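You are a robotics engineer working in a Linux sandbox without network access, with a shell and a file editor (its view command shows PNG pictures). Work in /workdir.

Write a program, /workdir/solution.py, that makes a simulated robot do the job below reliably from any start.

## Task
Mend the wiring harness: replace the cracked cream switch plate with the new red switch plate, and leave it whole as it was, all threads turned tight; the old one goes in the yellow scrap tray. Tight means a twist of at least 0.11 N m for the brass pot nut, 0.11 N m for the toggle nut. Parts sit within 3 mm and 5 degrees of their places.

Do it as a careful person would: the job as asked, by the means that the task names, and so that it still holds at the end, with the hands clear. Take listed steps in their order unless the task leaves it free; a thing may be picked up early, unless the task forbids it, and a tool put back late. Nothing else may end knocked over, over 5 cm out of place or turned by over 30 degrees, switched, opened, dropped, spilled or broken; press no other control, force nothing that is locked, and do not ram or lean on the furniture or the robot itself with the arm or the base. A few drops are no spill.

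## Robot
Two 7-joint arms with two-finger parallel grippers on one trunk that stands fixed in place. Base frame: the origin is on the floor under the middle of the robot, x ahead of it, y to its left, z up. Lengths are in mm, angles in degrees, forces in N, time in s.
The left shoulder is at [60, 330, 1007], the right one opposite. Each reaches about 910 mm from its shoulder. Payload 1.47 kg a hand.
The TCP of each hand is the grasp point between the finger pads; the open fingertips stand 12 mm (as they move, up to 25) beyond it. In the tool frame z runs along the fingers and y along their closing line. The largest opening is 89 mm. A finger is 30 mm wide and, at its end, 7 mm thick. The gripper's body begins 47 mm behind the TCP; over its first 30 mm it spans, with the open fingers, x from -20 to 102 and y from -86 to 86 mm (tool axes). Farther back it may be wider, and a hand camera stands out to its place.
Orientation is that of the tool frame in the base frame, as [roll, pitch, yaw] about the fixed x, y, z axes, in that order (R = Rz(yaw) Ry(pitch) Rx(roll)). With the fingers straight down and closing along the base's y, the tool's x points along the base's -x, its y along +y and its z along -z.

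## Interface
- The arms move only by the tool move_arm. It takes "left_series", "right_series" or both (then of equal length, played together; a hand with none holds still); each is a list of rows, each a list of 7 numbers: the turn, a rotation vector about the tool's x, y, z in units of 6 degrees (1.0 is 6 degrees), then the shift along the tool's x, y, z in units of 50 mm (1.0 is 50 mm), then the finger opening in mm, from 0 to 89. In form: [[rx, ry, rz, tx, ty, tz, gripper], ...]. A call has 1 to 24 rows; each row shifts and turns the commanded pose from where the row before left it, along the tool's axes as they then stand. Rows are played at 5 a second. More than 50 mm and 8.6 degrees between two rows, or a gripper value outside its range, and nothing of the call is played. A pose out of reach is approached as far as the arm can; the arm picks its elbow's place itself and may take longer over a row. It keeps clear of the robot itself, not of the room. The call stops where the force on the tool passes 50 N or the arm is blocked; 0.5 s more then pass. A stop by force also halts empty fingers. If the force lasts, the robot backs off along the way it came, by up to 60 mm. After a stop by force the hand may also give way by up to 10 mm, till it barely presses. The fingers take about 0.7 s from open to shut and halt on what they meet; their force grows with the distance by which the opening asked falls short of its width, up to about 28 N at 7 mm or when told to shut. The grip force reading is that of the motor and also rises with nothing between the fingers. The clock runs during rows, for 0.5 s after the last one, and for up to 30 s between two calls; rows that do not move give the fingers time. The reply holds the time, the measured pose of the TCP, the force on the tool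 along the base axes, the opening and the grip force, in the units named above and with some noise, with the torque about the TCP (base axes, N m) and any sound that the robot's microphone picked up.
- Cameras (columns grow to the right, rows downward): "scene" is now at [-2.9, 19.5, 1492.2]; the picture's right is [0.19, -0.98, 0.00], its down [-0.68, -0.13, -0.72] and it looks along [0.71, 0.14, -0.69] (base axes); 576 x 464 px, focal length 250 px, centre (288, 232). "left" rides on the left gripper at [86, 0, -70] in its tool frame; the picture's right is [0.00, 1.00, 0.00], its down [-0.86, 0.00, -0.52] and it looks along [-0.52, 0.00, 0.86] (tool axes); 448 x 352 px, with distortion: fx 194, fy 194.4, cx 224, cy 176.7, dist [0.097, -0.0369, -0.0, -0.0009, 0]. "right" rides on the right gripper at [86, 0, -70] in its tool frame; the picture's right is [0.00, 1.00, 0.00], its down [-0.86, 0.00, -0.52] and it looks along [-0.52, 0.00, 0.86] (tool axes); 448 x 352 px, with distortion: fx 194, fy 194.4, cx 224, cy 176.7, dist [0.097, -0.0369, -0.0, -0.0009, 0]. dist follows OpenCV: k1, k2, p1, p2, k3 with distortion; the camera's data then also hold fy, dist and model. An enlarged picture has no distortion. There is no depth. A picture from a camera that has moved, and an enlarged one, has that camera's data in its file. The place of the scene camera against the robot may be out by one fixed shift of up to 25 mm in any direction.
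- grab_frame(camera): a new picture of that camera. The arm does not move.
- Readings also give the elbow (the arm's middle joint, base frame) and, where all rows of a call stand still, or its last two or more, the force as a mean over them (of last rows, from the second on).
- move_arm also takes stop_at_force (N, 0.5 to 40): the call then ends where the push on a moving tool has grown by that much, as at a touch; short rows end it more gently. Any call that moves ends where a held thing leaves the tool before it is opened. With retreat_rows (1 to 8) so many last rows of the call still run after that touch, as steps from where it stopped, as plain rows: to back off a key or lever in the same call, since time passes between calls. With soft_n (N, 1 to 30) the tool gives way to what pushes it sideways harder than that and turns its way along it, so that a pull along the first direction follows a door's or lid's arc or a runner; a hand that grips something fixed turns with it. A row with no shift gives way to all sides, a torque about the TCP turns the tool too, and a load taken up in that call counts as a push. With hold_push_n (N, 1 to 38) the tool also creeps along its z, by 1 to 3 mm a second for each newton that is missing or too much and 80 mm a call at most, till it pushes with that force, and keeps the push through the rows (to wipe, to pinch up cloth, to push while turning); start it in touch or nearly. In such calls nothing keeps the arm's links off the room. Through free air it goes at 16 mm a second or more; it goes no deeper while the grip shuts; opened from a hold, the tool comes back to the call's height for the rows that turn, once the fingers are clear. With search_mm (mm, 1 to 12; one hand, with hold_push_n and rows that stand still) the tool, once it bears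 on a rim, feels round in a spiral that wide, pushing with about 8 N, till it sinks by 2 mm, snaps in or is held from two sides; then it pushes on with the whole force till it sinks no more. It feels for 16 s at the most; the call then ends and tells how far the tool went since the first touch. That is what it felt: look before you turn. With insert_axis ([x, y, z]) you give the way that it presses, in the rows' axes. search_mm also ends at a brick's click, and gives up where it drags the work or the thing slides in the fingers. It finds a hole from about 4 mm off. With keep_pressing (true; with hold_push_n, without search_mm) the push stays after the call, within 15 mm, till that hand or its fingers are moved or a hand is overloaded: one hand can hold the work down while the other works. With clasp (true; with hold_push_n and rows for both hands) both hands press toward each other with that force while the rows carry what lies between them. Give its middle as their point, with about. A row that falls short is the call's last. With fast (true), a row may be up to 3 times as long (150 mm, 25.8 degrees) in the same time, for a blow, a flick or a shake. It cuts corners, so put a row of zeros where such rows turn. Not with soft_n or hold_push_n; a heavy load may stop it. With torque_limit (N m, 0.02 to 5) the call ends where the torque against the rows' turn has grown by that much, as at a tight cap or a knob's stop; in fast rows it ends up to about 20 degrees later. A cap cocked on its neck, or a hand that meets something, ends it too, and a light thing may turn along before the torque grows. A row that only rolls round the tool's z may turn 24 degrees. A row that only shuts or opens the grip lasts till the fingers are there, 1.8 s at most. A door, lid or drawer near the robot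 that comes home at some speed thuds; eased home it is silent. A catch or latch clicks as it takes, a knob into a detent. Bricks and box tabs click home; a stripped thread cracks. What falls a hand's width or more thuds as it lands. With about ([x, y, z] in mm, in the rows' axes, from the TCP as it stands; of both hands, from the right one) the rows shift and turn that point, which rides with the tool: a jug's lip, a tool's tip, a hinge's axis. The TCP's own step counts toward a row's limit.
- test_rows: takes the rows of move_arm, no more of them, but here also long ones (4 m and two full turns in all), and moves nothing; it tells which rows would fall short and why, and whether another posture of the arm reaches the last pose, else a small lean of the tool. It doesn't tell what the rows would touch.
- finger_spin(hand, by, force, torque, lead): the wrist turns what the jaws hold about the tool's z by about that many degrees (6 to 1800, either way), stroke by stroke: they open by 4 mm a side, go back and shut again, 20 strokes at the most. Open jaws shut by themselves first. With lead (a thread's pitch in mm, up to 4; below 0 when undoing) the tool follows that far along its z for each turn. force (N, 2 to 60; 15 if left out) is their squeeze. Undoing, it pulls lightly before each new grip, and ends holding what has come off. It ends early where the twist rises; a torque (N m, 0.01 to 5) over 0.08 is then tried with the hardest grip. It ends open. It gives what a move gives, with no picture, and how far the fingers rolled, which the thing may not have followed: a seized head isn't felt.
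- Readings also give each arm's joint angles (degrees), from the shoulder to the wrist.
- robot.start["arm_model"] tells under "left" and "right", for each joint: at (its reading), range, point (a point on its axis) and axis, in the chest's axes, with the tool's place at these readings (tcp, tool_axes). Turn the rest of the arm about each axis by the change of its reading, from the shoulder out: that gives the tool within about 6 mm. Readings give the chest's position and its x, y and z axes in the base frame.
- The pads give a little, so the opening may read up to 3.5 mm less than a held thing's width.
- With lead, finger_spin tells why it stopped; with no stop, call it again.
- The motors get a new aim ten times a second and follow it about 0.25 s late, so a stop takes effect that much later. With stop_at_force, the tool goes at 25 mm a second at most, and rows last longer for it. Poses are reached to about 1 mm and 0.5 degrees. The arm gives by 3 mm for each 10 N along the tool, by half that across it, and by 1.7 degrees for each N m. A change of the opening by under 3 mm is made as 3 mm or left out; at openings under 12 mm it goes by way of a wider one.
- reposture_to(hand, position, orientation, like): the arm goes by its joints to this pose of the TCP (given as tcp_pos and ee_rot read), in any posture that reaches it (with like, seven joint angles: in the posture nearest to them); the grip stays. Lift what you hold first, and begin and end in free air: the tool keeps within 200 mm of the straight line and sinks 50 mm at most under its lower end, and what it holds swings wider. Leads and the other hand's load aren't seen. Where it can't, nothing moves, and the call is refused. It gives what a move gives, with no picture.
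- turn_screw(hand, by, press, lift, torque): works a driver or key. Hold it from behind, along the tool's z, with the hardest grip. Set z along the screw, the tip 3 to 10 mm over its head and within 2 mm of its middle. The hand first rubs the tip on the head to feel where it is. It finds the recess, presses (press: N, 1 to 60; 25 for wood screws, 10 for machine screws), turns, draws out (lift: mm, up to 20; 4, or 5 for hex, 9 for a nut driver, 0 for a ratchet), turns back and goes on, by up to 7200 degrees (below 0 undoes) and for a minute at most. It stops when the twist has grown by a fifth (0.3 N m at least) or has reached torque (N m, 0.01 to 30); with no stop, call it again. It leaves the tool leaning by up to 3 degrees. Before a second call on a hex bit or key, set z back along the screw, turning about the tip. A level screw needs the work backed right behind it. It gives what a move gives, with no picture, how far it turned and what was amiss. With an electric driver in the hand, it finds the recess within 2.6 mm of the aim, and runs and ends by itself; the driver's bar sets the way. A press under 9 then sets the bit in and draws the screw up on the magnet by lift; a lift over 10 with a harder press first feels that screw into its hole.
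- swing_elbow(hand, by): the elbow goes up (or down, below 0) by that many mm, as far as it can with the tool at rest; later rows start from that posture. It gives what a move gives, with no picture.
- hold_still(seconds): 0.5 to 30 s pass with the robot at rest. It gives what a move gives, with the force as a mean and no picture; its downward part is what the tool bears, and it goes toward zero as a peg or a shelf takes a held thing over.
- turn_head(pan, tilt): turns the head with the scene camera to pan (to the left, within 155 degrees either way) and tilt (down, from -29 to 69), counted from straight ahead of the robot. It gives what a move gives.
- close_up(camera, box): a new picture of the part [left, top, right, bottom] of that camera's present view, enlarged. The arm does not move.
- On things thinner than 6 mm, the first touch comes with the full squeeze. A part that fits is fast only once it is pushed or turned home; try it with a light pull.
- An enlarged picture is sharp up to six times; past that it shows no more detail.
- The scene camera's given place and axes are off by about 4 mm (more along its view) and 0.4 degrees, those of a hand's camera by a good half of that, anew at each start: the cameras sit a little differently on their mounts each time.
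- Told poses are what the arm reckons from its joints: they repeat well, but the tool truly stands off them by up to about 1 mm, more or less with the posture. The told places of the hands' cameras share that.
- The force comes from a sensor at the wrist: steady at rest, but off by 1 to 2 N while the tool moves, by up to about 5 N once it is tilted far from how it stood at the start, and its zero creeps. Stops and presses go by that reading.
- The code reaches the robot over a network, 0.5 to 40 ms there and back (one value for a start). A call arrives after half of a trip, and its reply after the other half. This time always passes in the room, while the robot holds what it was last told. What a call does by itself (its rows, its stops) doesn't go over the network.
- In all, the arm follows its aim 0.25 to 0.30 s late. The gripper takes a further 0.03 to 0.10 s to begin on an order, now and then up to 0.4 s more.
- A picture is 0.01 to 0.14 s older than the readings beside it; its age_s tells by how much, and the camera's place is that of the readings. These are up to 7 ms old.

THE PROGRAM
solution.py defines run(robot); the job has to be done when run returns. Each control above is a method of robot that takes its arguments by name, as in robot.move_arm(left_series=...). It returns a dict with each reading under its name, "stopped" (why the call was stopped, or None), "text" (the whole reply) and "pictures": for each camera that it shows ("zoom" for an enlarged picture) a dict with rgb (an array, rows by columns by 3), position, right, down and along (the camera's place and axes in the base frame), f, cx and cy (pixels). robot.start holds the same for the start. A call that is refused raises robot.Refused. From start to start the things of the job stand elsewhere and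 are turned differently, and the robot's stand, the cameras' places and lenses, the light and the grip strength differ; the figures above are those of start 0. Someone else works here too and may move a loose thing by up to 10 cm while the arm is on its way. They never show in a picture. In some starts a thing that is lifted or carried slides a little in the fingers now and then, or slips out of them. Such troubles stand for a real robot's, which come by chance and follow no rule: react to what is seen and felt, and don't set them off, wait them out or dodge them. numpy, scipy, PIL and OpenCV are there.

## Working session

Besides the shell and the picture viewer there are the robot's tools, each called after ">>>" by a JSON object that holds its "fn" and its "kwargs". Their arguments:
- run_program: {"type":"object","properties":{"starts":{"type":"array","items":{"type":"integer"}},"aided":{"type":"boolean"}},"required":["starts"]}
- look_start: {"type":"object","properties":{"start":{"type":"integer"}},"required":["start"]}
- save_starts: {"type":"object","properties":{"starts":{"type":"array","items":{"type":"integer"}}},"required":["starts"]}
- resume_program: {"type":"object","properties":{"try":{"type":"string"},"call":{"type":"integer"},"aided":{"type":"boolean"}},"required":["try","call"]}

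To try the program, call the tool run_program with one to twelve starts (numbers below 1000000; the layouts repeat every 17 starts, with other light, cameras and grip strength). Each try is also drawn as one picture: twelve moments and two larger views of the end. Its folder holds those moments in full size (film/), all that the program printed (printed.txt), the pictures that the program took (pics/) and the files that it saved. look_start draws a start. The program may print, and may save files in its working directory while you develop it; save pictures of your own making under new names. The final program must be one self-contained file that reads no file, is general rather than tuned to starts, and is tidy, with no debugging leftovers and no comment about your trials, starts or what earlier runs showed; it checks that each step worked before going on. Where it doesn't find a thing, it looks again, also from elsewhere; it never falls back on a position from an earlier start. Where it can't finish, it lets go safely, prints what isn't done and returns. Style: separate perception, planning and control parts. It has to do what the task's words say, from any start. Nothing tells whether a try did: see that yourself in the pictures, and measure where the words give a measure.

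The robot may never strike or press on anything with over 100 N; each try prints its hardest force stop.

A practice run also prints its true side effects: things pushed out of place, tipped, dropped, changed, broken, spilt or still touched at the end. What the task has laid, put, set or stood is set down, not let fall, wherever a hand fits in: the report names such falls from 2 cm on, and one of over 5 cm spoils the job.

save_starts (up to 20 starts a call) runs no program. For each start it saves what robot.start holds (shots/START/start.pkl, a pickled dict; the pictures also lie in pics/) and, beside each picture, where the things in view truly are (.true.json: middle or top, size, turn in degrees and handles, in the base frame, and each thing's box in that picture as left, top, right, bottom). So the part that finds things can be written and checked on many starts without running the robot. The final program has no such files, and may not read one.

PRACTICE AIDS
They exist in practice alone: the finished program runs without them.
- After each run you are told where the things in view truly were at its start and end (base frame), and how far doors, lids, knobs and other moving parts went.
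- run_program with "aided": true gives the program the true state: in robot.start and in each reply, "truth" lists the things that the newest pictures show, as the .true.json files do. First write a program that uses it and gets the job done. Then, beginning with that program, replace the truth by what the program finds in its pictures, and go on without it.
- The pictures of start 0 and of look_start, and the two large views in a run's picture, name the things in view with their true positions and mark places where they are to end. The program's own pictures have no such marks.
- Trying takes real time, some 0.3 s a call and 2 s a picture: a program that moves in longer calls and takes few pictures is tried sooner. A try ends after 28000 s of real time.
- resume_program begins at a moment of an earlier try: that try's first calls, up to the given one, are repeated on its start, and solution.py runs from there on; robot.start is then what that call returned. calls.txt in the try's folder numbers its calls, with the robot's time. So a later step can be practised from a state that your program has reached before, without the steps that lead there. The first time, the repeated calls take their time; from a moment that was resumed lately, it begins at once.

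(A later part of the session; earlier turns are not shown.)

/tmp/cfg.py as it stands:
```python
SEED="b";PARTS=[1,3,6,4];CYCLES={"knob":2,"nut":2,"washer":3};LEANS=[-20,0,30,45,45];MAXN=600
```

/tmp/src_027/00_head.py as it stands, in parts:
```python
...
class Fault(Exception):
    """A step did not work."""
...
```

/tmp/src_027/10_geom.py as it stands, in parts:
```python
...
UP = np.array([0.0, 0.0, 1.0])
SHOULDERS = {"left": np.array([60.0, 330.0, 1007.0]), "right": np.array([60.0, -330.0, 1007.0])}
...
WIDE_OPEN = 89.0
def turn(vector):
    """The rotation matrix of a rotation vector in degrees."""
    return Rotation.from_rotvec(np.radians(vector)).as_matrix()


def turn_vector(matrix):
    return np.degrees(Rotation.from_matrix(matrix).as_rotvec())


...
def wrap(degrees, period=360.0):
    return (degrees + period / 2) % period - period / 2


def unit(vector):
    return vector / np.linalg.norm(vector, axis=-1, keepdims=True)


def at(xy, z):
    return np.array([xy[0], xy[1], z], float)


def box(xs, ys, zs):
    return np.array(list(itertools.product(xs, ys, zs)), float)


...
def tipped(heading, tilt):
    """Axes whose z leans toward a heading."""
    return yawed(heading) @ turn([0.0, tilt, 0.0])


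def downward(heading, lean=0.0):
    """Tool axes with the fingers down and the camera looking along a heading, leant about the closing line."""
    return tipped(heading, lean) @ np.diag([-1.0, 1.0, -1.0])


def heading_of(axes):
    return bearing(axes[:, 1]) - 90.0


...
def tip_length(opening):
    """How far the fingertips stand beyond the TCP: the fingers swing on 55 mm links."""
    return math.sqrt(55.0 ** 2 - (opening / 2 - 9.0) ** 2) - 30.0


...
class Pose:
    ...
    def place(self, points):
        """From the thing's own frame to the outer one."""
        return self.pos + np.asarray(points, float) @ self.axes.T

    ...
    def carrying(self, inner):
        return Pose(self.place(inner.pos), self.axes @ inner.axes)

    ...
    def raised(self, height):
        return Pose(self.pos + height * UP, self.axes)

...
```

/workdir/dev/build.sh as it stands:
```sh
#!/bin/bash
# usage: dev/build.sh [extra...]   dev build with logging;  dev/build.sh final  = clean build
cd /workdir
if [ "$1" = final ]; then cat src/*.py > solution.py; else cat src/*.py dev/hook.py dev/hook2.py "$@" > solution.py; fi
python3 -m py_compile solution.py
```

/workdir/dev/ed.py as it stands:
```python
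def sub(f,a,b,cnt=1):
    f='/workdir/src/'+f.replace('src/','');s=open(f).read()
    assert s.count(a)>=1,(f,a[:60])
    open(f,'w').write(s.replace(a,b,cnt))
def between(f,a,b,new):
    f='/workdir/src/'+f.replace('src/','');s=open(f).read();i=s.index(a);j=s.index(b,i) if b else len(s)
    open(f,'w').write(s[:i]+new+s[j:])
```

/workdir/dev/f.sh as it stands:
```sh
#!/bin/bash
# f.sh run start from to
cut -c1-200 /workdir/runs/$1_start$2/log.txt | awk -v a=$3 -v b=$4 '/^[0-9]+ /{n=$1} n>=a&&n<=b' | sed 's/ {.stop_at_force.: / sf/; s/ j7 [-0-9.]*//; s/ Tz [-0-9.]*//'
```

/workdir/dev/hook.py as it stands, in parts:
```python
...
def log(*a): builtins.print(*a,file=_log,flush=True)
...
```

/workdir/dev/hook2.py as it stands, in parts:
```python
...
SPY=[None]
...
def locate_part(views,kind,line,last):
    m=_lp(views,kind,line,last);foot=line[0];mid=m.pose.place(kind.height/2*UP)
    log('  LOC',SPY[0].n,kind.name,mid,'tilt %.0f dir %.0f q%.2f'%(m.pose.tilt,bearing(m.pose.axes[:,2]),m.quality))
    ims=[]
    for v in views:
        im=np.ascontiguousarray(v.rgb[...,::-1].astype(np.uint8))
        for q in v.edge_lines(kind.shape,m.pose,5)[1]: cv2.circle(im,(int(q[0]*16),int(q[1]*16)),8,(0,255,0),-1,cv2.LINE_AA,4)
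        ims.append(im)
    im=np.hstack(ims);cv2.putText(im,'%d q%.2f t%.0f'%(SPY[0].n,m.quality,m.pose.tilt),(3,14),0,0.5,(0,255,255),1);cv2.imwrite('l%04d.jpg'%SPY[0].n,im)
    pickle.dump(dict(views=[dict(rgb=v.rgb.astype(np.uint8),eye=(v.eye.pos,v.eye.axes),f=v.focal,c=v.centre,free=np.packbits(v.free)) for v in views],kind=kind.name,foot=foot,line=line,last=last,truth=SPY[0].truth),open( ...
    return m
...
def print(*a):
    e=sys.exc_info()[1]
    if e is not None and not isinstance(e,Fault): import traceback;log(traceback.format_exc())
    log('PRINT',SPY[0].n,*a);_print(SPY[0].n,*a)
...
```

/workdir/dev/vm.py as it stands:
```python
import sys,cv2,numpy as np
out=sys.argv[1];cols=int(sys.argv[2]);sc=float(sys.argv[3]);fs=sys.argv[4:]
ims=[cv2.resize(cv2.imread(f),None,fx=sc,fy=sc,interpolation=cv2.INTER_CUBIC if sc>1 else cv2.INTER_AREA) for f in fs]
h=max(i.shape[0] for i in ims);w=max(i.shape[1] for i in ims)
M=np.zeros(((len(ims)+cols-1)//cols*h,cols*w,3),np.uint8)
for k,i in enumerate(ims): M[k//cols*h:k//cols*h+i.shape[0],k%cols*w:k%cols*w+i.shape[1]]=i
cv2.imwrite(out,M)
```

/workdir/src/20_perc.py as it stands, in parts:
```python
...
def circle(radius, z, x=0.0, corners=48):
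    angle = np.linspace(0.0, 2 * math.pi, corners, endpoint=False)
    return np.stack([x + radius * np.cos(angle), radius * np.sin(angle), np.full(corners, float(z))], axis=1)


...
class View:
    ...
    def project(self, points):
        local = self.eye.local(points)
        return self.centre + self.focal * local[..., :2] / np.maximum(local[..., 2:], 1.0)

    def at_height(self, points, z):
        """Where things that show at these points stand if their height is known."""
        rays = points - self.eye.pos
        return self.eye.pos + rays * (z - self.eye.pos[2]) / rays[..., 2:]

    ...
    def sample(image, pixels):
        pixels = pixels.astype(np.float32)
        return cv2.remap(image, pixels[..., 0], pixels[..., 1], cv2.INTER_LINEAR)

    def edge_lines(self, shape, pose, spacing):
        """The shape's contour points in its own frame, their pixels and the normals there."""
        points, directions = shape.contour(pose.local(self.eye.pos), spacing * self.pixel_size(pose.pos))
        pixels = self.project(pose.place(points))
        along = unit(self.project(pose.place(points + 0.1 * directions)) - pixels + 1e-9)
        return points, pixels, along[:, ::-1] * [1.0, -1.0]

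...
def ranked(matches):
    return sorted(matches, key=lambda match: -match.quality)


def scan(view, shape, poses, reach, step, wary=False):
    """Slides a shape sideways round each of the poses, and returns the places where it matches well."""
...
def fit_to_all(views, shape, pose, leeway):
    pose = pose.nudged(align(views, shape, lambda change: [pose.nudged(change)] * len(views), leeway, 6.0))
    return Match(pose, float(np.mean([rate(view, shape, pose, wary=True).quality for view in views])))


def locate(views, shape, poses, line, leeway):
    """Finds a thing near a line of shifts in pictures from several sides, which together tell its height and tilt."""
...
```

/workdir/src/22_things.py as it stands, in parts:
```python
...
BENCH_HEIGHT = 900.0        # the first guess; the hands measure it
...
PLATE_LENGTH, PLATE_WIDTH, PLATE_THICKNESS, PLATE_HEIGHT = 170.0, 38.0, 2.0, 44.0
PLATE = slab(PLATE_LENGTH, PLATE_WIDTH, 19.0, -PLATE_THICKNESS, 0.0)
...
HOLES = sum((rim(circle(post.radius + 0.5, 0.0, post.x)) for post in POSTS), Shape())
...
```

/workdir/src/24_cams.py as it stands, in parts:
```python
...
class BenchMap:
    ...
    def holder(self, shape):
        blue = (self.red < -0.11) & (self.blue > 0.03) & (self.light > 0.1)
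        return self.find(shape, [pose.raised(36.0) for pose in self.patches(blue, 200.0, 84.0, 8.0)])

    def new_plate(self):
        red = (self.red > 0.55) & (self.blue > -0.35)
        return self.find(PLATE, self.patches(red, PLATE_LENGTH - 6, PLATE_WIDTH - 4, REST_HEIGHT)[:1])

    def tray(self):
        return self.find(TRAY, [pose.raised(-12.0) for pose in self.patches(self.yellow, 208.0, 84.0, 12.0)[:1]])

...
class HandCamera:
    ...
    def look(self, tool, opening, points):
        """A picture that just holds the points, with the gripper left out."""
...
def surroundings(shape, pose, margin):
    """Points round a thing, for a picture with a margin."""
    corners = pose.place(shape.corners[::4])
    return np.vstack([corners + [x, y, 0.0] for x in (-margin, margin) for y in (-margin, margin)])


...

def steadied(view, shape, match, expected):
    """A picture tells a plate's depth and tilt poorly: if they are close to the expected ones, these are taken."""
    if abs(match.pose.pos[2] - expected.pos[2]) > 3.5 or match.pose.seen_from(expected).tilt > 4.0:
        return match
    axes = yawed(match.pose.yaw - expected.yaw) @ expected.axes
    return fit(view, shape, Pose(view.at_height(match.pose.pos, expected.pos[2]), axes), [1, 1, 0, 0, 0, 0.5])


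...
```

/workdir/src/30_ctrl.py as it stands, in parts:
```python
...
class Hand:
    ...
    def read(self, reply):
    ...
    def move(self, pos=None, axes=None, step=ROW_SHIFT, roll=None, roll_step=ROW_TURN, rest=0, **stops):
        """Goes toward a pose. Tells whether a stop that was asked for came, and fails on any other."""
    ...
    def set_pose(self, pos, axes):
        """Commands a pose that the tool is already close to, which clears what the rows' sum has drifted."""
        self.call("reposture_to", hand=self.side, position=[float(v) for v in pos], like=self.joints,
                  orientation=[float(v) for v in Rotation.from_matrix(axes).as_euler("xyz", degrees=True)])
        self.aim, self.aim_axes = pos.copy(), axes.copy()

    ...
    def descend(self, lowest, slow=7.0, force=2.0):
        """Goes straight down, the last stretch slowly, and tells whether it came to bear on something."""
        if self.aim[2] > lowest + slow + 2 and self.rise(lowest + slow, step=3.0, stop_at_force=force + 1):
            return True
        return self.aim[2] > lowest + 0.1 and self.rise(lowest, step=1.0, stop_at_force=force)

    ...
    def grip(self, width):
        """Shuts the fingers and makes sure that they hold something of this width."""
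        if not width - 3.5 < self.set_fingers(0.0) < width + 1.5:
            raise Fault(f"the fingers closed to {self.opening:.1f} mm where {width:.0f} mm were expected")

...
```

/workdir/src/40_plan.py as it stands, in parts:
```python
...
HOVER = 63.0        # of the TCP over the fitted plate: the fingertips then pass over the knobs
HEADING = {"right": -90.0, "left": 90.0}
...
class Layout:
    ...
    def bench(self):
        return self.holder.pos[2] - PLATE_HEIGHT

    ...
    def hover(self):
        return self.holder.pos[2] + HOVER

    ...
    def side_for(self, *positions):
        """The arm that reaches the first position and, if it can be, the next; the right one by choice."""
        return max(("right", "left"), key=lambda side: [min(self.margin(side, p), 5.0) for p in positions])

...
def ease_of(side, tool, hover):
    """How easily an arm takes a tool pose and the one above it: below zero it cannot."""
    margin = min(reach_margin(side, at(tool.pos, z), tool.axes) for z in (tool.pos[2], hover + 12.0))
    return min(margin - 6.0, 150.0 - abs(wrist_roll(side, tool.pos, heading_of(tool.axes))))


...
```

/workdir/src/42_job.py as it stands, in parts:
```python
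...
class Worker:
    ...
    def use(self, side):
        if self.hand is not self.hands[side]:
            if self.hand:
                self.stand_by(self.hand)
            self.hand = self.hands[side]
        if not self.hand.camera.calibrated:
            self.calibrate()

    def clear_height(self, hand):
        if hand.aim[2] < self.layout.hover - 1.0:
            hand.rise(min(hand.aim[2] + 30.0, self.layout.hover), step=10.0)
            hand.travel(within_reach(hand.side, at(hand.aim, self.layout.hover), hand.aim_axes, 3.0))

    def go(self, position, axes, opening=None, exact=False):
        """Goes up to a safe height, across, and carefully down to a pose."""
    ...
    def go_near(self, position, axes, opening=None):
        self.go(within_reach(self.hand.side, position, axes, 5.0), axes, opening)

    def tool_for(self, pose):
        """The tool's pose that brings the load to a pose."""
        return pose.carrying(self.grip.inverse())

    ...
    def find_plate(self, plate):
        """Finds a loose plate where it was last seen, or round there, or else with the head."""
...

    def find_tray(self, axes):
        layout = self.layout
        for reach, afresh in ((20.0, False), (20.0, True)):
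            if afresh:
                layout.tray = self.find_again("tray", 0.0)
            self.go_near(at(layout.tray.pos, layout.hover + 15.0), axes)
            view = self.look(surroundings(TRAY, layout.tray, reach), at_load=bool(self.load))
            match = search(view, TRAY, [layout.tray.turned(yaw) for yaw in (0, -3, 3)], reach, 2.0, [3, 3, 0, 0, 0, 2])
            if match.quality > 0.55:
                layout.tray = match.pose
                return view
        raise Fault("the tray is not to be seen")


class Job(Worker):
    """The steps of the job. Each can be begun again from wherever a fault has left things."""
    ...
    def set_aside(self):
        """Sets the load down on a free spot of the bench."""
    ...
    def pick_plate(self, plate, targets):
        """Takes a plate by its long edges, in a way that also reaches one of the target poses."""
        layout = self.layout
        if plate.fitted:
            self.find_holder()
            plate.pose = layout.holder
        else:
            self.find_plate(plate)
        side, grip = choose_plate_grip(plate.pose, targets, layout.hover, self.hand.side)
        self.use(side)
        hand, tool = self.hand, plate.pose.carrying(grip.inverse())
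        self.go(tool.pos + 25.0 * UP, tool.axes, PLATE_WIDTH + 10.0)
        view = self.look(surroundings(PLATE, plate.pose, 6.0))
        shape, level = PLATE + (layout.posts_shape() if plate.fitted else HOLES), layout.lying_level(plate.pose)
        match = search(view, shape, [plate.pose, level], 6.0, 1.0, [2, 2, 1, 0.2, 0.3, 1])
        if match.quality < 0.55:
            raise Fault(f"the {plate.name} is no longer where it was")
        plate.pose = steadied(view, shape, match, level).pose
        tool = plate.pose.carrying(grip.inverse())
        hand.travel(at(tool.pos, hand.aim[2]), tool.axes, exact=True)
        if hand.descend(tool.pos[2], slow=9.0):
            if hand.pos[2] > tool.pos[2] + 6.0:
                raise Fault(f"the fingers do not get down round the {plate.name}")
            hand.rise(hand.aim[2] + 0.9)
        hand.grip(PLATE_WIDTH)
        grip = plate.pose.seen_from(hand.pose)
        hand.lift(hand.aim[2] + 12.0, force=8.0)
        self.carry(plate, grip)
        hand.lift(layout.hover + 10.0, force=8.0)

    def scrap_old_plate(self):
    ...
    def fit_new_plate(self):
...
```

```bash
cd /workdir; for s in 26 28 29 30; do grep "STEP.*lay the old" runs/029_start$s/log.txt; done
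python3 - <<'E'
exec(open('dev/ed.py').read())
sub('20_perc.py','''    def edge_lines(self''','''    def tint(self, points):
        """How much redder and bluer than green the picture is at most of these points."""
        red, green, blue = np.log(self.sample(self.rgb, self.project(points)[None])[0] + 4).T
        return np.median(red - green), np.median(blue - green)

    def edge_lines(self''')
sub('24_cams.py','''def steadied(''','''def plate_poses(middle, yaws, pitches=(0,), rolls=(0,)):
    return [Pose(middle, tipped(yaw, pitch) @ turn([roll, 0.0, 0.0])) for yaw, pitch, roll in box(yaws, pitches, rolls)]


def spot_plate(view, middle, yaw, is_red):
    """The best rough match, in a wide picture, of a red or cream plate that has fallen near a place."""
    poses = [pose for height in (4.0, 30.0, 60.0)
             for pose in plate_poses(middle + height * UP, yaw + np.arange(-60, 61, 4), rolls=(0, -45, 45))]
    for match in scan(view, PLATE, poses, 90.0, 4.0, wary=True):
        red, blue = view.tint(match.pose.place(box(np.arange(-75.0, 76.0, 10.0), (-12.0, 12.0), (0.0,))))
        if red > 0.4 if is_red else abs(red) < 0.25 and blue < -0.15:
            return match
    raise Fault("no plate is to be seen there")


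def locate_plate(views, rough, middles):
    """How a plate lies, at any tilt and either way round."""
    leeway, middle = [2, 2, 2, 6, 3, 2], middles.mean(axis=0)
    poses = plate_poses(middle, rough.yaw + np.array([-6, -3, 0, 3, 6]), np.arange(-30, 31, 6), np.arange(-60, 61, 20))
    pose = locate(views, PLATE, poses, middles - middle, leeway).pose
    return ranked(fit_to_all(views, PLATE + HOLES, pose.turned(end), leeway) for end in (0, 180))[0]


def steadied(''')
sub('42_job.py','''    def find_tray(self''','''    def find_fallen_plate(self, plate):
        """Looks round a plate's last place from two sides, which together tell how it lies."""
        layout, views = self.layout, []
        middle = at(plate.pose.pos, layout.bench)
        self.use(layout.side_for(middle))
        for turned in (-35.0, 35.0):
            axes = downward(HEADING[self.hand.side] + turned)
            self.go_near(at(middle - 50.0 * axes[:, 0], layout.hover + 45.0), axes, WIDE_OPEN)
            views.append(self.look(surroundings(PLATE, Pose(middle, plate.pose.axes), 90.0)))
        for view in views:
            rough = spot_plate(view, middle, plate.pose.yaw, plate is layout.new_plate).pose
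            line = np.array([view.at_height(rough.pos, layout.bench + height) for height in np.arange(1.0, 74.0, 3.0)])
            match = locate_plate(views, rough, line)
            if match.quality > 0.5:
                plate.pose, plate.tumbled = match.pose, False
                return
        raise Fault(f"the {plate.name} is not to be found")

    def find_tray(self''')
sub('42_job.py','''            plate.pose = layout.holder
        else:''','''            plate.pose = layout.holder
        elif plate.tumbled:
            self.find_fallen_plate(plate)
        else:''')
E
cat > dev/pinj.py <<'E'

# ---- dev: deliberate plate drops ----
import random
_lpl=locate_plate
def locate_plate(views,rough,line):
    t0=time.time();m=_lpl(views,rough,line);a=m.pose.axes
    print('LOCP',m.pose.pos,'yaw %.0f pitch %.0f roll %.0f q%.2f %.0fs'%(m.pose.yaw,-math.degrees(math.asin(a[2,0])),math.degrees(math.asin(a[2,1])),m.quality,time.time()-t0))
    ims=[]
    for v in views:
        im=np.ascontiguousarray(v.rgb[...,::-1].astype(np.uint8))
        for q in v.edge_lines(PLATE+HOLES,m.pose,5)[1]: cv2.circle(im,(int(q[0]*16),int(q[1]*16)),8,(0,255,0),-1,cv2.LINE_AA,4)
        ims.append(im)
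    im=np.hstack(ims);cv2.putText(im,'%d q%.2f t%.0f'%(SPY[0].n,m.quality,m.pose.tilt),(3,14),0,0.5,(0,255,255),1);cv2.imwrite('k%04d.jpg'%SPY[0].n,im)
    pickle.dump(dict(views=[dict(rgb=v.rgb.astype(np.uint8),eye=(v.eye.pos,v.eye.axes),f=v.focal,c=v.centre,free=np.packbits(v.free)) for v in views],last=LAST[0],truth=SPY[0].truth),open('k%04d.pkl'%SPY[0].n,'wb'))
    return m
LAST=[None]
def ptruth(plate):
    return [(t['centre'],t['yaw'],t['tilt']) for t in SPY[0].truth if ('red' if 'new' in plate.name else 'cream') in t['name'] and 'centre' in t]
def pdrop(job,plate,u):
    L,h=job.layout,job.hand
    if plate is L.old_plate:
        tool=max((job.tool_for(L.tray.turned(e)) for e in (0,180)),key=lambda t:ease_of(h.side,t,L.hover));a=job.tool_for(L.holder)
        if abs(wrap(heading_of(a.axes)-heading_of(tool.axes)))>120: a=job.tool_for(L.holder.turned(180))
        goal=at(tool.pos,L.hover+15)
    else:
        tool=job.tool_for(L.holder);across=L.holder.axes[:,1];aside=across*np.sign(across@(SHOULDERS[h.side]-tool.pos))
        goal=at(tool.pos+42*aside-55*tool.axes[:,2],L.hover+10);a=job.tool_for(REST0[0])
    p=at(a.pos,L.hover+10)*(1-u)+goal*u;ax=turn(turn_vector(tool.axes@a.axes.T)*u)@a.axes
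    job.go_near(p,ax)
    plate.pose,plate.tumbled=h.pose.carrying(job.grip),True;job.load=None;LAST[0]=(plate.name,plate.pose.pos,plate.pose.yaw)
    h.aim_opening=50;h.move(h.aim+unit(goal-a.pos)*[4,4,0],rest=5);h.move(rest=3)
    print('DROP',plate.name,u,ptruth(plate))
REST0=[None]
def pcycle(job,plate,u,state):
    L=job.layout;tg=[L.holder] if plate is L.new_plate else [L.tray.turned(e) for e in (0,180)]
    if plate in LOST: return
    if job.faults>=MAXF: print('LOST',plate.name,ptruth(plate));LOST.append(plate);return
    if not state:
        if job.load is not plate: job.pick_plate(plate,tg)
        pdrop(job,plate,u);state['n']=SPY[0].n
    job.pick_plate(plate,tg)
    job.look(surroundings(plate.shape,job.hand.pose.carrying(job.grip),6),at_load=True)
    print('OK',plate.name,SPY[0].n-state['n'],'calls',job.grip.pos,ptruth(plate))
def steps(job):
    L=job.layout;job.felt_height=944.0
    for k,p in enumerate(L.parts): p.fitted=False;p.pose=Pose(np.array([600.+50*(k%3),-400-50*(k//3),900]))
    S=[("find",job.get_bearings,()),("note",lambda:REST0.__setitem__(0,(job.find_plate(L.new_plate),L.new_plate.pose)[1]),())]
    S+=[("old",pcycle,(job,L.old_plate,u,{})) for u in OLD]
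    S+=[("scrap",lambda:L.old_plate in LOST or job.scrap_old_plate(),())]
    S+=[("new",pcycle,(job,L.new_plate,u,{})) for u in NEW]
    S+=[("fit",lambda:LOST or job.fit_new_plate(),())]
    return S
Job.steps=steps;LOST=[];Job.withdraw=lambda job:None
E
echo 'OLD=[0.0,0.85,0.6,0.3,0.1];NEW=[0.0,0.2,1.0,0.4,0.7];MAXF=2' > /tmp/cfg.py; dev/build.sh /tmp/cfg.py dev/pinj.py
```

```text
STEP 304 lay the old plate in the tray
STEP 295 lay the old plate in the tray
STEP 298 lay the old plate in the tray
STEP 290 lay the old plate in the tray
```

>>> {"fn": "resume_program", "kwargs": {"try": "029_start29", "call": 298, "aided": true}}

```text
start 29: the program ran to its end; ended at 486 s after 9 calls; force stops 0; side effects: none; picture: runs/030_start29/film.png
truly, at the start (base frame, mm): new red switch plate middle [652.0, -17.0, 916.0], turned -77.0 degrees; black dress washer middle [540.0, -10.0, 946.0], turned -90.0 degrees; black dress washer middle [540.0, -64.0, 946.0], turned -90.0 degrees; brass pot nut middle [540.0, -10.0, 951.0], turned -90.0 degrees; dome knob middle [540.0, -10.0, 964.0], turned -90.0 degrees; brass pot nut middle [540.0, -64.0, 951.0], turned -90.0 degrees; dome knob middle [540.0, -64.0, 964.0], turned -90.0 degrees; toggle nut middle [540.0, 46.0, 947.0], turned -90.0 degrees; cracked cream switch plate middle [540.0, -10.0, 943.0], turned -90.0 degrees; scrap top [624.0, 157.0, 904.0], turned -91.0 degrees; harness holder middle [540.0, -10.0, 935.0], turned -90.0 degrees; peg board middle [602.0, -188.0, 910.0], turned -90.0 degrees; yellow scrap tray middle [624.0, 157.0, 912.0], turned -91.0 degrees; plate rest middle [677.0, -12.0, 907.0], turned -77.0 degrees
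truly, at the end (base frame, mm): new red switch plate middle [652.0, -17.0, 916.0], turned -77.0 degrees; black dress washer middle [554.0, -425.0, 902.0], turned -90.0 degrees; black dress washer middle [657.0, -377.0, 902.0], turned -90.0 degrees; brass pot nut middle [654.0, -322.0, 902.0], turned -68.0 degrees; dome knob middle [603.0, -322.0, 909.0], turned -90.0 degrees; brass pot nut middle [551.0, -371.0, 902.0], turned -67.0 degrees; dome knob middle [551.0, -322.0, 909.0], turned -90.0 degrees; toggle nut middle [602.0, -374.0, 903.0], turned -68.0 degrees; cracked cream switch plate middle [540.0, -10.0, 943.0], turned -90.0 degrees; scrap top [624.0, 157.0, 904.0], turned -91.0 degrees; pliers middle [772.0, -520.0, 908.0], turned -98.0 degrees; peg board middle [602.0, -188.0, 910.0], turned -90.0 degrees; old bridge plate middle [790.0, -300.0, 906.0], turned -78.0 degrees; cross screwdriver middle [880.0, -520.0, 915.0], turned -84.0 degrees; steel parts dish middle [810.0, -740.0, 921.0], turned -90.0 degrees; harness holder middle [540.0, -10.0, 935.0], turned -90.0 degrees
3 find: 'NoneType' object has no attribute 'pos'
4 find: 'NoneType' object has no attribute 'pos'
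5 find: 'NoneType' object has no attribute 'pos'
6 find: 'NoneType' object has no attribute 'pos'
7 find: 'NoneType' object has no attribute 'pos'
8 find: 'NoneType' object has no attribute 'pos'
9 find: 'NoneType' object has no attribute 'pos'
9 Not done: find; note; old; old; old; old; old; scrap; new; new; new; new; new; fit
clock 486.2
```

```bash
cd /workdir; python3 - <<'E'
exec(open('dev/ed.py').read())
sub('40_plan.py','''        return self.holder.pos[2] - PLATE_HEIGHT''','''        return self.holder.pos[2] - PLATE_HEIGHT if self.holder else BENCH_HEIGHT''')
sub('40_plan.py','''        return self.holder.pos[2] + HOVER''','''        return self.bench + PLATE_HEIGHT + HOVER''')
E
dev/build.sh /tmp/cfg.py dev/pinj.py
```

```text
(no output)
```

>>> {"fn": "resume_program", "kwargs": {"try": "029_start29", "call": 298, "aided": true}}

```text
start 29: the program ran to its end; ended at 851 s after 163 calls; force stops 0; side effects: sp old was dropped, not set down; picture: runs/031_start29/film.png
truly, at the start (base frame, mm): new red switch plate middle [652.0, -17.0, 916.0], turned -77.0 degrees; black dress washer middle [540.0, -10.0, 946.0], turned -90.0 degrees; black dress washer middle [540.0, -64.0, 946.0], turned -90.0 degrees; brass pot nut middle [540.0, -10.0, 951.0], turned -90.0 degrees; dome knob middle [540.0, -10.0, 964.0], turned -90.0 degrees; brass pot nut middle [540.0, -64.0, 951.0], turned -90.0 degrees; dome knob middle [540.0, -64.0, 964.0], turned -90.0 degrees; toggle nut middle [540.0, 46.0, 947.0], turned -90.0 degrees; cracked cream switch plate middle [540.0, -10.0, 943.0], turned -90.0 degrees; scrap top [624.0, 157.0, 904.0], turned -91.0 degrees; harness holder middle [540.0, -10.0, 935.0], turned -90.0 degrees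; peg board middle [602.0, -188.0, 910.0], turned -90.0 degrees; yellow scrap tray middle [624.0, 157.0, 912.0], turned -91.0 degrees; plate rest middle [677.0, -12.0, 907.0], turned -77.0 degrees
truly, at the end (base frame, mm): new red switch plate middle [617.0, -14.0, 910.0], turned -79.0 degrees; dome knob middle [603.0, -322.0, 909.0], turned -90.0 degrees; dome knob middle [551.0, -322.0, 909.0], turned -90.0 degrees; cracked cream switch plate middle [610.0, 142.0, 905.0], turned -2.0 degrees; scrap top [623.0, 157.0, 904.0], turned -91.0 degrees; plate rest middle [677.0, -12.0, 907.0], turned -77.0 degrees; harness holder middle [540.0, -10.0, 935.0], turned -90.0 degrees; yellow scrap tray middle [623.0, 157.0, 912.0], turned -91.0 degrees; peg board middle [602.0, -188.0, 910.0], turned -90.0 degrees; dull control plate middle [790.0, 80.0, 901.0], turned -95.0 degrees; water beaker middle [850.0, -120.0, 960.0], turned -90.0 degrees; old bridge plate middle [790.0, -300.0, 906.0], turned -78.0 degrees
truly, parts that move: buffer power key slides from 0 (shut) to 2 (open) mm: -0 at the start, -0 to -0 on the way, -0 at the end
46 DROP old plate 0.0 [([540.0, -10.0, 943.0], -90.0, 0)]
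52 LOCP [540.78 -10.36 943.28] yaw 90 pitch 0 roll 1 q0.79 24s
67 OK old plate 21 calls [-0.24  0.82 20.19] [([539.0, -10.0, 994.0], -90.0, 4)]
71 DROP old plate 0.85 [([610.0, 142.0, 905.0], -2.0, 0)]
75 LOCP [610.02 141.88 905.87] yaw 178 pitch 1 roll 5 q0.91 24s
81 old: the fingers do not get down round the old plate
92 old: the fingers do not get down round the old plate
95 LOST old plate [([610.0, 142.0, 905.0], -2.0, 0)]
112 DROP new plate 0.0 [([650.0, -16.0, 916.0], -77.0, 0)]
120 LOCP [650.87 -15.7  917.69] yaw 103 pitch -0 roll -5 q0.88 27s
134 OK new plate 22 calls [ 0.36  0.72 17.3 ] [([651.0, -16.0, 998.0], -76.0, 0)]
137 DROP new plate 0.2 [([617.0, -14.0, 910.0], -79.0, 27)]
141 LOCP [617.14 -13.82 910.43] yaw 101 pitch 0 roll -29 q0.88 20s
148 new: the fingers do not get down round the new plate
160 new: the new plate is no longer where it was
163 LOST new plate [([617.0, -14.0, 910.0], -79.0, 27)]
163 Done.
clock 851.1
```

```bash
cd /workdir; python3 dev/vm.py /tmp/m.png 2 0.9 runs/031_start29/k0*.jpg; dev/f.sh 031 29 141 150
```

```text
141 pic right
PRINT 141 LOCP [617.14 -13.82 910.43] yaw 101 pitch 0 roll -29 q0.88 20s
142 r24  t816 [616.8, -22.5, 1016.5] [-162.2, -15.1, -40.5] F [0.3, -0.3, 0.3] op 48.4 0.2
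143 r7  t818 [608.6, -14.7, 1007.0] [-151.0, -0.3, -78.9] F [-0.1, 0.0, 0.1] op 48.4 0.1
144 r12 sf5.0} t821 [608.8, -14.8, 951.1] [-151.0, -0.3, -78.9] F [0.4, -0.3, 0.4] op 48.4 0.1
145 pic right
  SEE pick_plate search [616.85 -13.55 910.29] yaw 101.0 [  5.53 -28.5    0.  ] q0.95
146 r2  t822 [608.8, -14.8, 951.0] [-151.0, -0.3, -78.9] F [0.2, -0.2, 0.3] op 48.4 0.1
147 r reposture_to  t823 [608.8, -14.8, 951.1] [-151.0, -0.3, -78.9] F [0.2, -0.2, 0.3] op 48.4 0.0
148 r6 sf3.0} t824 [609.5, -14.9, 941.9] [-151.1, -0.3, -78.8] F [0.6, -0.6, 0.6] op 47.9 0.0
     >> stopped in row 6 (right hand): touch
PRINT 148 new: the fingers do not get down round the new plate
149 r1  t825 [610.4, -15.5, 943.2] [-151.2, -0.2, -78.9] F [2.6, -0.3, 2.4] op 55.7 0.1
150 r3  t826 [609.3, -15.0, 972.1] [-151.1, -0.2, -78.8] F [0.2, 0.0, -0.3] op 56.0 0.1
```

View /tmp/m.png

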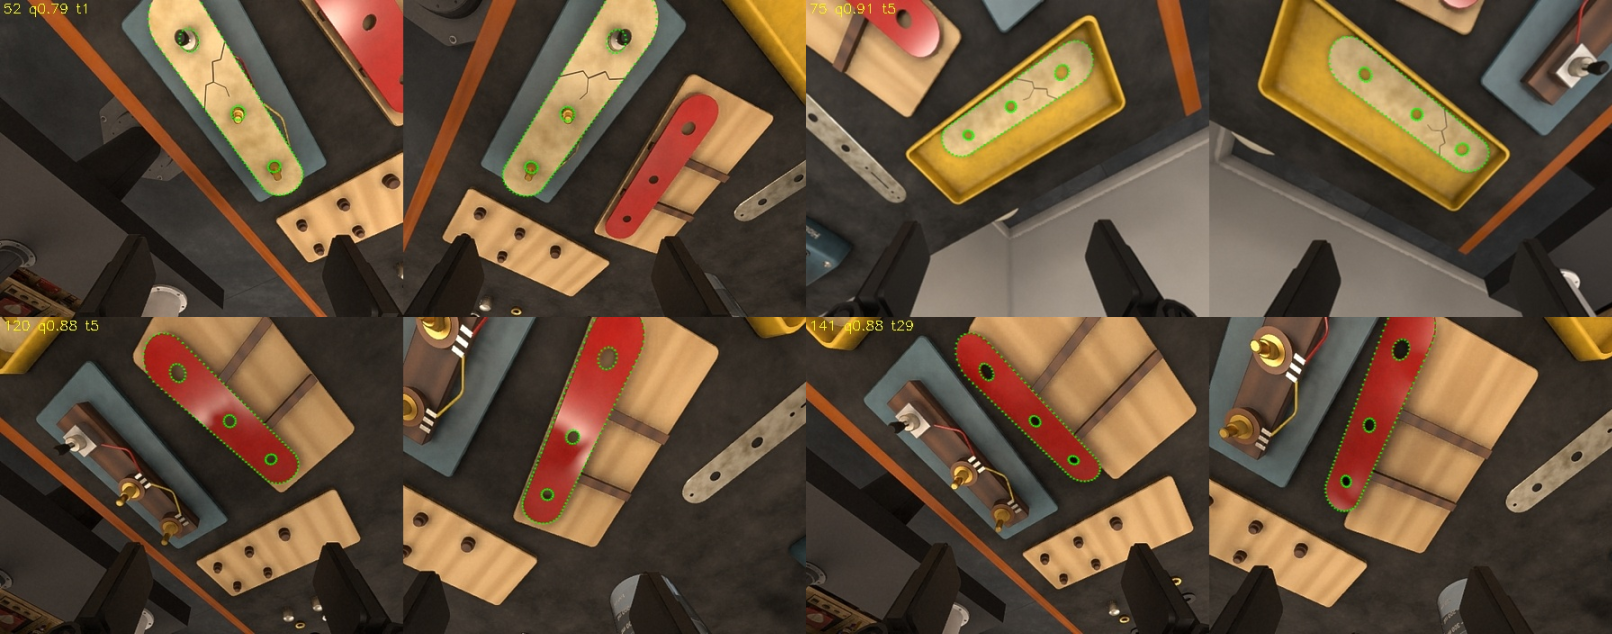

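```bash
cd /workdir; cat > /tmp/t.py <<'E'

def drag(job,plate,way,push,heading):
    L,h=job.layout,job.hand
    job.go(plate.pose.pos+(tip_length(0)+20)*UP,downward(heading),0.0)
    h.descend(h.aim[2]-24,slow=12)
    t0=ptruth(plate)
    h.move(h.aim+way,step=4.0,hold_push_n=push)
    h.set_pose(h.pos+15*UP,h.aim_axes)
    job.clear_height(h)
    job.find_plate(plate)
    print('DRAG',way,push,t0,ptruth(plate))
def flat(job):
    L=job.layout;p=L.new_plate
    job.pick_plate(p,[L.holder]);job.set_aside();p.pose=p.pose.raised(2);job.clear_height(job.hand);print('aside',ptruth(p))
def again(job):
    L=job.layout;p=L.new_plate
    job.pick_plate(p,[L.holder]);job.look(surroundings(p.shape,job.hand.pose.carrying(job.grip),6),at_load=True)
    print('OK',job.grip.pos,ptruth(p))
def steps(job):
    L=job.layout;job.felt_height=944.0
    for k,p in enumerate(L.parts): p.fitted=False;p.pose=Pose(np.array([551.+52*(k%3),-322-52*(k//3),900]))
    return [("find",job.get_bearings,()),("scrap",job.scrap_old_plate,()),("flat",flat,(job,)),
      ("d",lambda:(job.find_plate(L.new_plate),drag(job,L.new_plate,L.new_plate.pose.axes[:,1]*12,4.0,L.new_plate.pose.yaw+90)),()),
      ("again",again,(job,)),("fit",job.fit_new_plate,())]
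Job.steps=steps;Job.TRIES=3
E
dev/build.sh /tmp/cfg.py dev/pinj.py /tmp/t.py
```

```text
(no output)
```

>>> {"fn": "resume_program", "kwargs": {"try": "029_start29", "call": 298, "aided": true}}

```text
start 29: the program ran to its end; ended at 604 s after 81 calls; force stops 0; side effects: none; picture: runs/032_start29/film.png
truly, at the start (base frame, mm): new red switch plate middle [652.0, -17.0, 916.0], turned -77.0 degrees; black dress washer middle [540.0, -10.0, 946.0], turned -90.0 degrees; black dress washer middle [540.0, -64.0, 946.0], turned -90.0 degrees; brass pot nut middle [540.0, -10.0, 951.0], turned -90.0 degrees; dome knob middle [540.0, -10.0, 964.0], turned -90.0 degrees; brass pot nut middle [540.0, -64.0, 951.0], turned -90.0 degrees; dome knob middle [540.0, -64.0, 964.0], turned -90.0 degrees; toggle nut middle [540.0, 46.0, 947.0], turned -90.0 degrees; cracked cream switch plate middle [540.0, -10.0, 943.0], turned -90.0 degrees; scrap top [624.0, 157.0, 904.0], turned -91.0 degrees; harness holder middle [540.0, -10.0, 935.0], turned -90.0 degrees; peg board middle [602.0, -188.0, 910.0], turned -90.0 degrees; yellow scrap tray middle [624.0, 157.0, 912.0], turned -91.0 degrees; plate rest middle [677.0, -12.0, 907.0], turned -77.0 degrees
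truly, at the end (base frame, mm): new red switch plate middle [649.0, -18.0, 916.0], turned -77.0 degrees; black dress washer middle [554.0, -425.0, 902.0], turned -90.0 degrees; black dress washer middle [657.0, -377.0, 902.0], turned -90.0 degrees; brass pot nut middle [654.0, -322.0, 902.0], turned -68.0 degrees; dome knob middle [603.0, -322.0, 909.0], turned -90.0 degrees; brass pot nut middle [551.0, -371.0, 902.0], turned -67.0 degrees; dome knob middle [551.0, -322.0, 909.0], turned -90.0 degrees; toggle nut middle [602.0, -374.0, 903.0], turned -68.0 degrees; cracked cream switch plate middle [623.0, 158.0, 905.0], turned -1.0 degrees; scrap top [624.0, 157.0, 904.0], turned -91.0 degrees; plate rest middle [677.0, -12.0, 907.0], turned -77.0 degrees; harness holder middle [540.0, -10.0, 935.0], turned -90.0 degrees; dull control plate middle [790.0, 80.0, 901.0], turned -95.0 degrees; yellow scrap tray middle [624.0, 157.0, 912.0], turned -91.0 degrees; peg board middle [602.0, -188.0, 910.0], turned -90.0 degrees; water beaker middle [850.0, -120.0, 960.0], turned -90.0 degrees
66 flat: there is no room for the new plate
73 flat: the new plate is no longer where it was
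81 flat: the new plate is no longer where it was
81 Not done: flat; d; again; fit
clock 603.9
```

```bash
cd /workdir; sed -i 's/^    job.pick_plate(p,\[L.holder\]);job.set_aside()/    L.free_spot=lambda *a:np.array([715.,-345,900]);L.way_down=lambda *a:downward(-90)\n    job.pick_plate(p,[L.holder]);job.set_aside()/' /tmp/t.py; sed -i 's/Job.TRIES=3/Job.TRIES=2/' /tmp/t.py; dev/build.sh /tmp/cfg.py dev/pinj.py /tmp/t.py
```

```text
(no output)
```

>>> {"fn": "resume_program", "kwargs": {"try": "029_start29", "call": 298, "aided": true}}

```text
start 29: the program ran to its end; ended at 615 s after 83 calls; force stops 0; side effects: none; picture: runs/033_start29/film.png
truly, at the start (base frame, mm): new red switch plate middle [652.0, -17.0, 916.0], turned -77.0 degrees; black dress washer middle [540.0, -10.0, 946.0], turned -90.0 degrees; black dress washer middle [540.0, -64.0, 946.0], turned -90.0 degrees; brass pot nut middle [540.0, -10.0, 951.0], turned -90.0 degrees; dome knob middle [540.0, -10.0, 964.0], turned -90.0 degrees; brass pot nut middle [540.0, -64.0, 951.0], turned -90.0 degrees; dome knob middle [540.0, -64.0, 964.0], turned -90.0 degrees; toggle nut middle [540.0, 46.0, 947.0], turned -90.0 degrees; cracked cream switch plate middle [540.0, -10.0, 943.0], turned -90.0 degrees; scrap top [624.0, 157.0, 904.0], turned -91.0 degrees; harness holder middle [540.0, -10.0, 935.0], turned -90.0 degrees; peg board middle [602.0, -188.0, 910.0], turned -90.0 degrees; yellow scrap tray middle [624.0, 157.0, 912.0], turned -91.0 degrees; plate rest middle [677.0, -12.0, 907.0], turned -77.0 degrees
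truly, at the end (base frame, mm): new red switch plate middle [530.0, -160.0, 925.0], turned 92.0 degrees; black dress washer middle [554.0, -425.0, 902.0], turned -90.0 degrees; black dress washer middle [657.0, -377.0, 902.0], turned -90.0 degrees; brass pot nut middle [654.0, -322.0, 902.0], turned -68.0 degrees; dome knob middle [603.0, -322.0, 909.0], turned -90.0 degrees; brass pot nut middle [551.0, -371.0, 902.0], turned -67.0 degrees; dome knob middle [551.0, -322.0, 909.0], turned -90.0 degrees; toggle nut middle [602.0, -374.0, 903.0], turned -68.0 degrees; cracked cream switch plate middle [624.0, 157.0, 905.0], turned -1.0 degrees; scrap top [624.0, 157.0, 904.0], turned -91.0 degrees; water beaker middle [850.0, -120.0, 960.0], turned -90.0 degrees; plate rest middle [677.0, -12.0, 907.0], turned -77.0 degrees; peg board middle [602.0, -188.0, 910.0], turned -90.0 degrees; old bridge plate middle [790.0, -300.0, 906.0], turned -78.0 degrees; dull control plate middle [790.0, 80.0, 901.0], turned -95.0 degrees; harness holder middle [540.0, -10.0, 935.0], turned -90.0 degrees
74 flat: the left arm does not reach [ 715. -341.  969.]
83 flat: the new plate is no longer where it was
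83 Not done: flat; d; again; fit
clock 614.8
```

```bash
cd /workdir; sed -i 's/job.pick_plate(p,\[L.holder\]);job.set_aside()/job.pick_plate(p,[Pose(np.array([715.,-345,902]),yawed(-90))]);job.set_aside()/; s/Job.TRIES=2/Job.TRIES=1/' /tmp/t.py; dev/build.sh /tmp/cfg.py dev/pinj.py /tmp/t.py
```

```text
(no output)
```

>>> {"fn": "resume_program", "kwargs": {"try": "029_start29", "call": 298, "aided": true}}

```text
start 29: the program ran to its end; ended at 681 s after 125 calls; force stops 0; side effects: none; picture: runs/034_start29/film.png
truly, at the start (base frame, mm): new red switch plate middle [652.0, -17.0, 916.0], turned -77.0 degrees; black dress washer middle [540.0, -10.0, 946.0], turned -90.0 degrees; black dress washer middle [540.0, -64.0, 946.0], turned -90.0 degrees; brass pot nut middle [540.0, -10.0, 951.0], turned -90.0 degrees; dome knob middle [540.0, -10.0, 964.0], turned -90.0 degrees; brass pot nut middle [540.0, -64.0, 951.0], turned -90.0 degrees; dome knob middle [540.0, -64.0, 964.0], turned -90.0 degrees; toggle nut middle [540.0, 46.0, 947.0], turned -90.0 degrees; cracked cream switch plate middle [540.0, -10.0, 943.0], turned -90.0 degrees; scrap top [624.0, 157.0, 904.0], turned -91.0 degrees; harness holder middle [540.0, -10.0, 935.0], turned -90.0 degrees; peg board middle [602.0, -188.0, 910.0], turned -90.0 degrees; yellow scrap tray middle [624.0, 157.0, 912.0], turned -91.0 degrees; plate rest middle [677.0, -12.0, 907.0], turned -77.0 degrees
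truly, at the end (base frame, mm): new red switch plate middle [540.0, -10.0, 943.0], turned -90.0 degrees; black dress washer middle [554.0, -425.0, 902.0], turned -90.0 degrees; black dress washer middle [657.0, -377.0, 902.0], turned -90.0 degrees; brass pot nut middle [654.0, -322.0, 902.0], turned -68.0 degrees; dome knob middle [603.0, -322.0, 909.0], turned -90.0 degrees; brass pot nut middle [551.0, -371.0, 902.0], turned -67.0 degrees; dome knob middle [551.0, -322.0, 909.0], turned -90.0 degrees; toggle nut middle [602.0, -374.0, 903.0], turned -68.0 degrees; cracked cream switch plate middle [623.0, 158.0, 905.0], turned -1.0 degrees; scrap top [624.0, 157.0, 904.0], turned -91.0 degrees; harness holder middle [540.0, -10.0, 935.0], turned -90.0 degrees; plate rest middle [677.0, -12.0, 907.0], turned -77.0 degrees; yellow scrap tray middle [624.0, 157.0, 912.0], turned -91.0 degrees; peg board middle [602.0, -188.0, 910.0], turned -90.0 degrees; dull control plate middle [790.0, 80.0, 901.0], turned -95.0 degrees; water beaker middle [850.0, -120.0, 960.0], turned -90.0 degrees
truly, parts that move: cleaner lid turns from 0 (shut) to 105 (open) degrees: -0 at the start, -0 to -0 on the way, -0 at the end
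80 aside [([714.0, -349.0, 901.0], -90.0, 0)]
92 DRAG [-12.    -0.05  -0.  ] 4.0 [([714.0, -349.0, 901.0], -90.0, 0)] [([714.0, -349.0, 901.0], -90.0, 0)]
107 OK [ 0.8   0.41 23.  ] [([715.0, -349.0, 994.0], -90.0, 0)]
125 Done.
clock 680.6
```

```bash
cd /workdir; dev/f.sh 034 29 84 105 | grep -v "SEE" | cut -c1-160
```

```text
84 r13 sf5.0} t617 [715.1, -348.7, 945.2] [-180.0, 0.0, 0.1] F [0.5, -0.5, 0.4] op 0.0 20.3
85 r4 sf3.0} t618 [714.9, -348.8, 932.4] [-180.0, 0.1, 0.1] F [0.0, -0.4, 0.1] op 0.0 20.5
86 r12 sf2.0} t620 [715.2, -348.5, 927.5] [-180.0, 0.0, 0.1] F [0.0, -0.4, 0.7] op 0.0 18.8
     >> stopped in row 9 (right hand): touch
87 r4 {'hold_push_n': 4.0} t622 [703.7, -348.7, 927.4] [-180.0, -0.2, 0.1] F [2.0, -0.2, 3.5] op 0.0 18.2
88 r reposture_to  t623 [703.4, -348.7, 942.1] [-180.0, 0.0, 0.1] F [0.0, -0.2, 0.0] op 0.0 20.0
89 r3  t624 [703.3, -348.6, 972.0] [-180.0, 0.0, 0.1] F [-0.1, -0.5, -0.2] op 0.0 20.5
90 r2  t625 [703.4, -348.4, 1007.1] [-180.0, 0.0, 0.1] F [0.2, -0.4, -0.1] op 0.0 20.4
91 r13  t628 [714.6, -349.4, 1016.6] [179.8, 0.1, 90.3] F [0.1, -0.3, 0.4] op 88.8 0.0
92 pic right
PRINT 92 DRAG [-12.    -0.05  -0.  ] 4.0 [([714.0, -349.0, 901.0], -90.0, 0)] [([714.0, -349.0, 901.0], -90.0, 0)]
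STEP 92 again
93 pic right
94 r24  t634 [714.8, -349.0, 1007.5] [180.0, -0.5, -90.0] F [0.4, -0.5, 0.5] op 48.4 0.2
95 r13 sf5.0} t637 [714.6, -348.6, 943.3] [179.9, -0.5, -89.9] F [0.1, -0.1, 0.3] op 48.4 0.0
96 pic right
97 r2  t638 [714.5, -347.8, 943.2] [-180.0, 0.0, -89.9] F [0.1, -0.3, 0.3] op 48.4 0.0
98 r reposture_to  t639 [714.5, -347.8, 943.1] [-180.0, 0.0, -89.9] F [0.2, -0.2, 0.4] op 48.4 0.1
99 r5 sf3.0} t640 [714.9, -347.7, 927.5] [179.9, 0.0, -89.9] F [0.1, -0.4, 0.1] op 48.4 0.0
100 r9 sf2.0} t642 [715.3, -347.7, 923.9] [-180.0, 0.0, -89.9] F [0.0, -0.5, 0.6] op 48.4 0.1
     >> stopped in row 6 (right hand): touch
101 r1  t643 [715.2, -348.6, 924.7] [179.9, 0.0, -89.9] F [0.2, -0.5, 0.1] op 48.4 0.1
102 r1  t644 [714.4, -347.8, 925.0] [-180.0, 0.0, -89.9] F [0.4, -0.4, 0.3] op 38.1 25.1
103 r6 sf8.0} t646 [715.2, -348.3, 936.6] [-180.0, 0.0, -89.9] F [0.2, -0.4, -0.2] op 38.1 25.2
     TRUTH swipla[715,-349,913]/-90/0
104 r1 sf8.0} t647 [715.1, -348.2, 936.5] [-180.0, 0.0, -89.9] F [0.3, -0.3, 0.0] op 38.1 24.8
105 r6 sf8.0} t649 [714.9, -348.2, 948.8] [-180.0, 0.0, -89.9] F [0.3, -0.4, -0.2] op 38.1 24.7
     TRUTH swipla[715,-349,925]/-90/0
```

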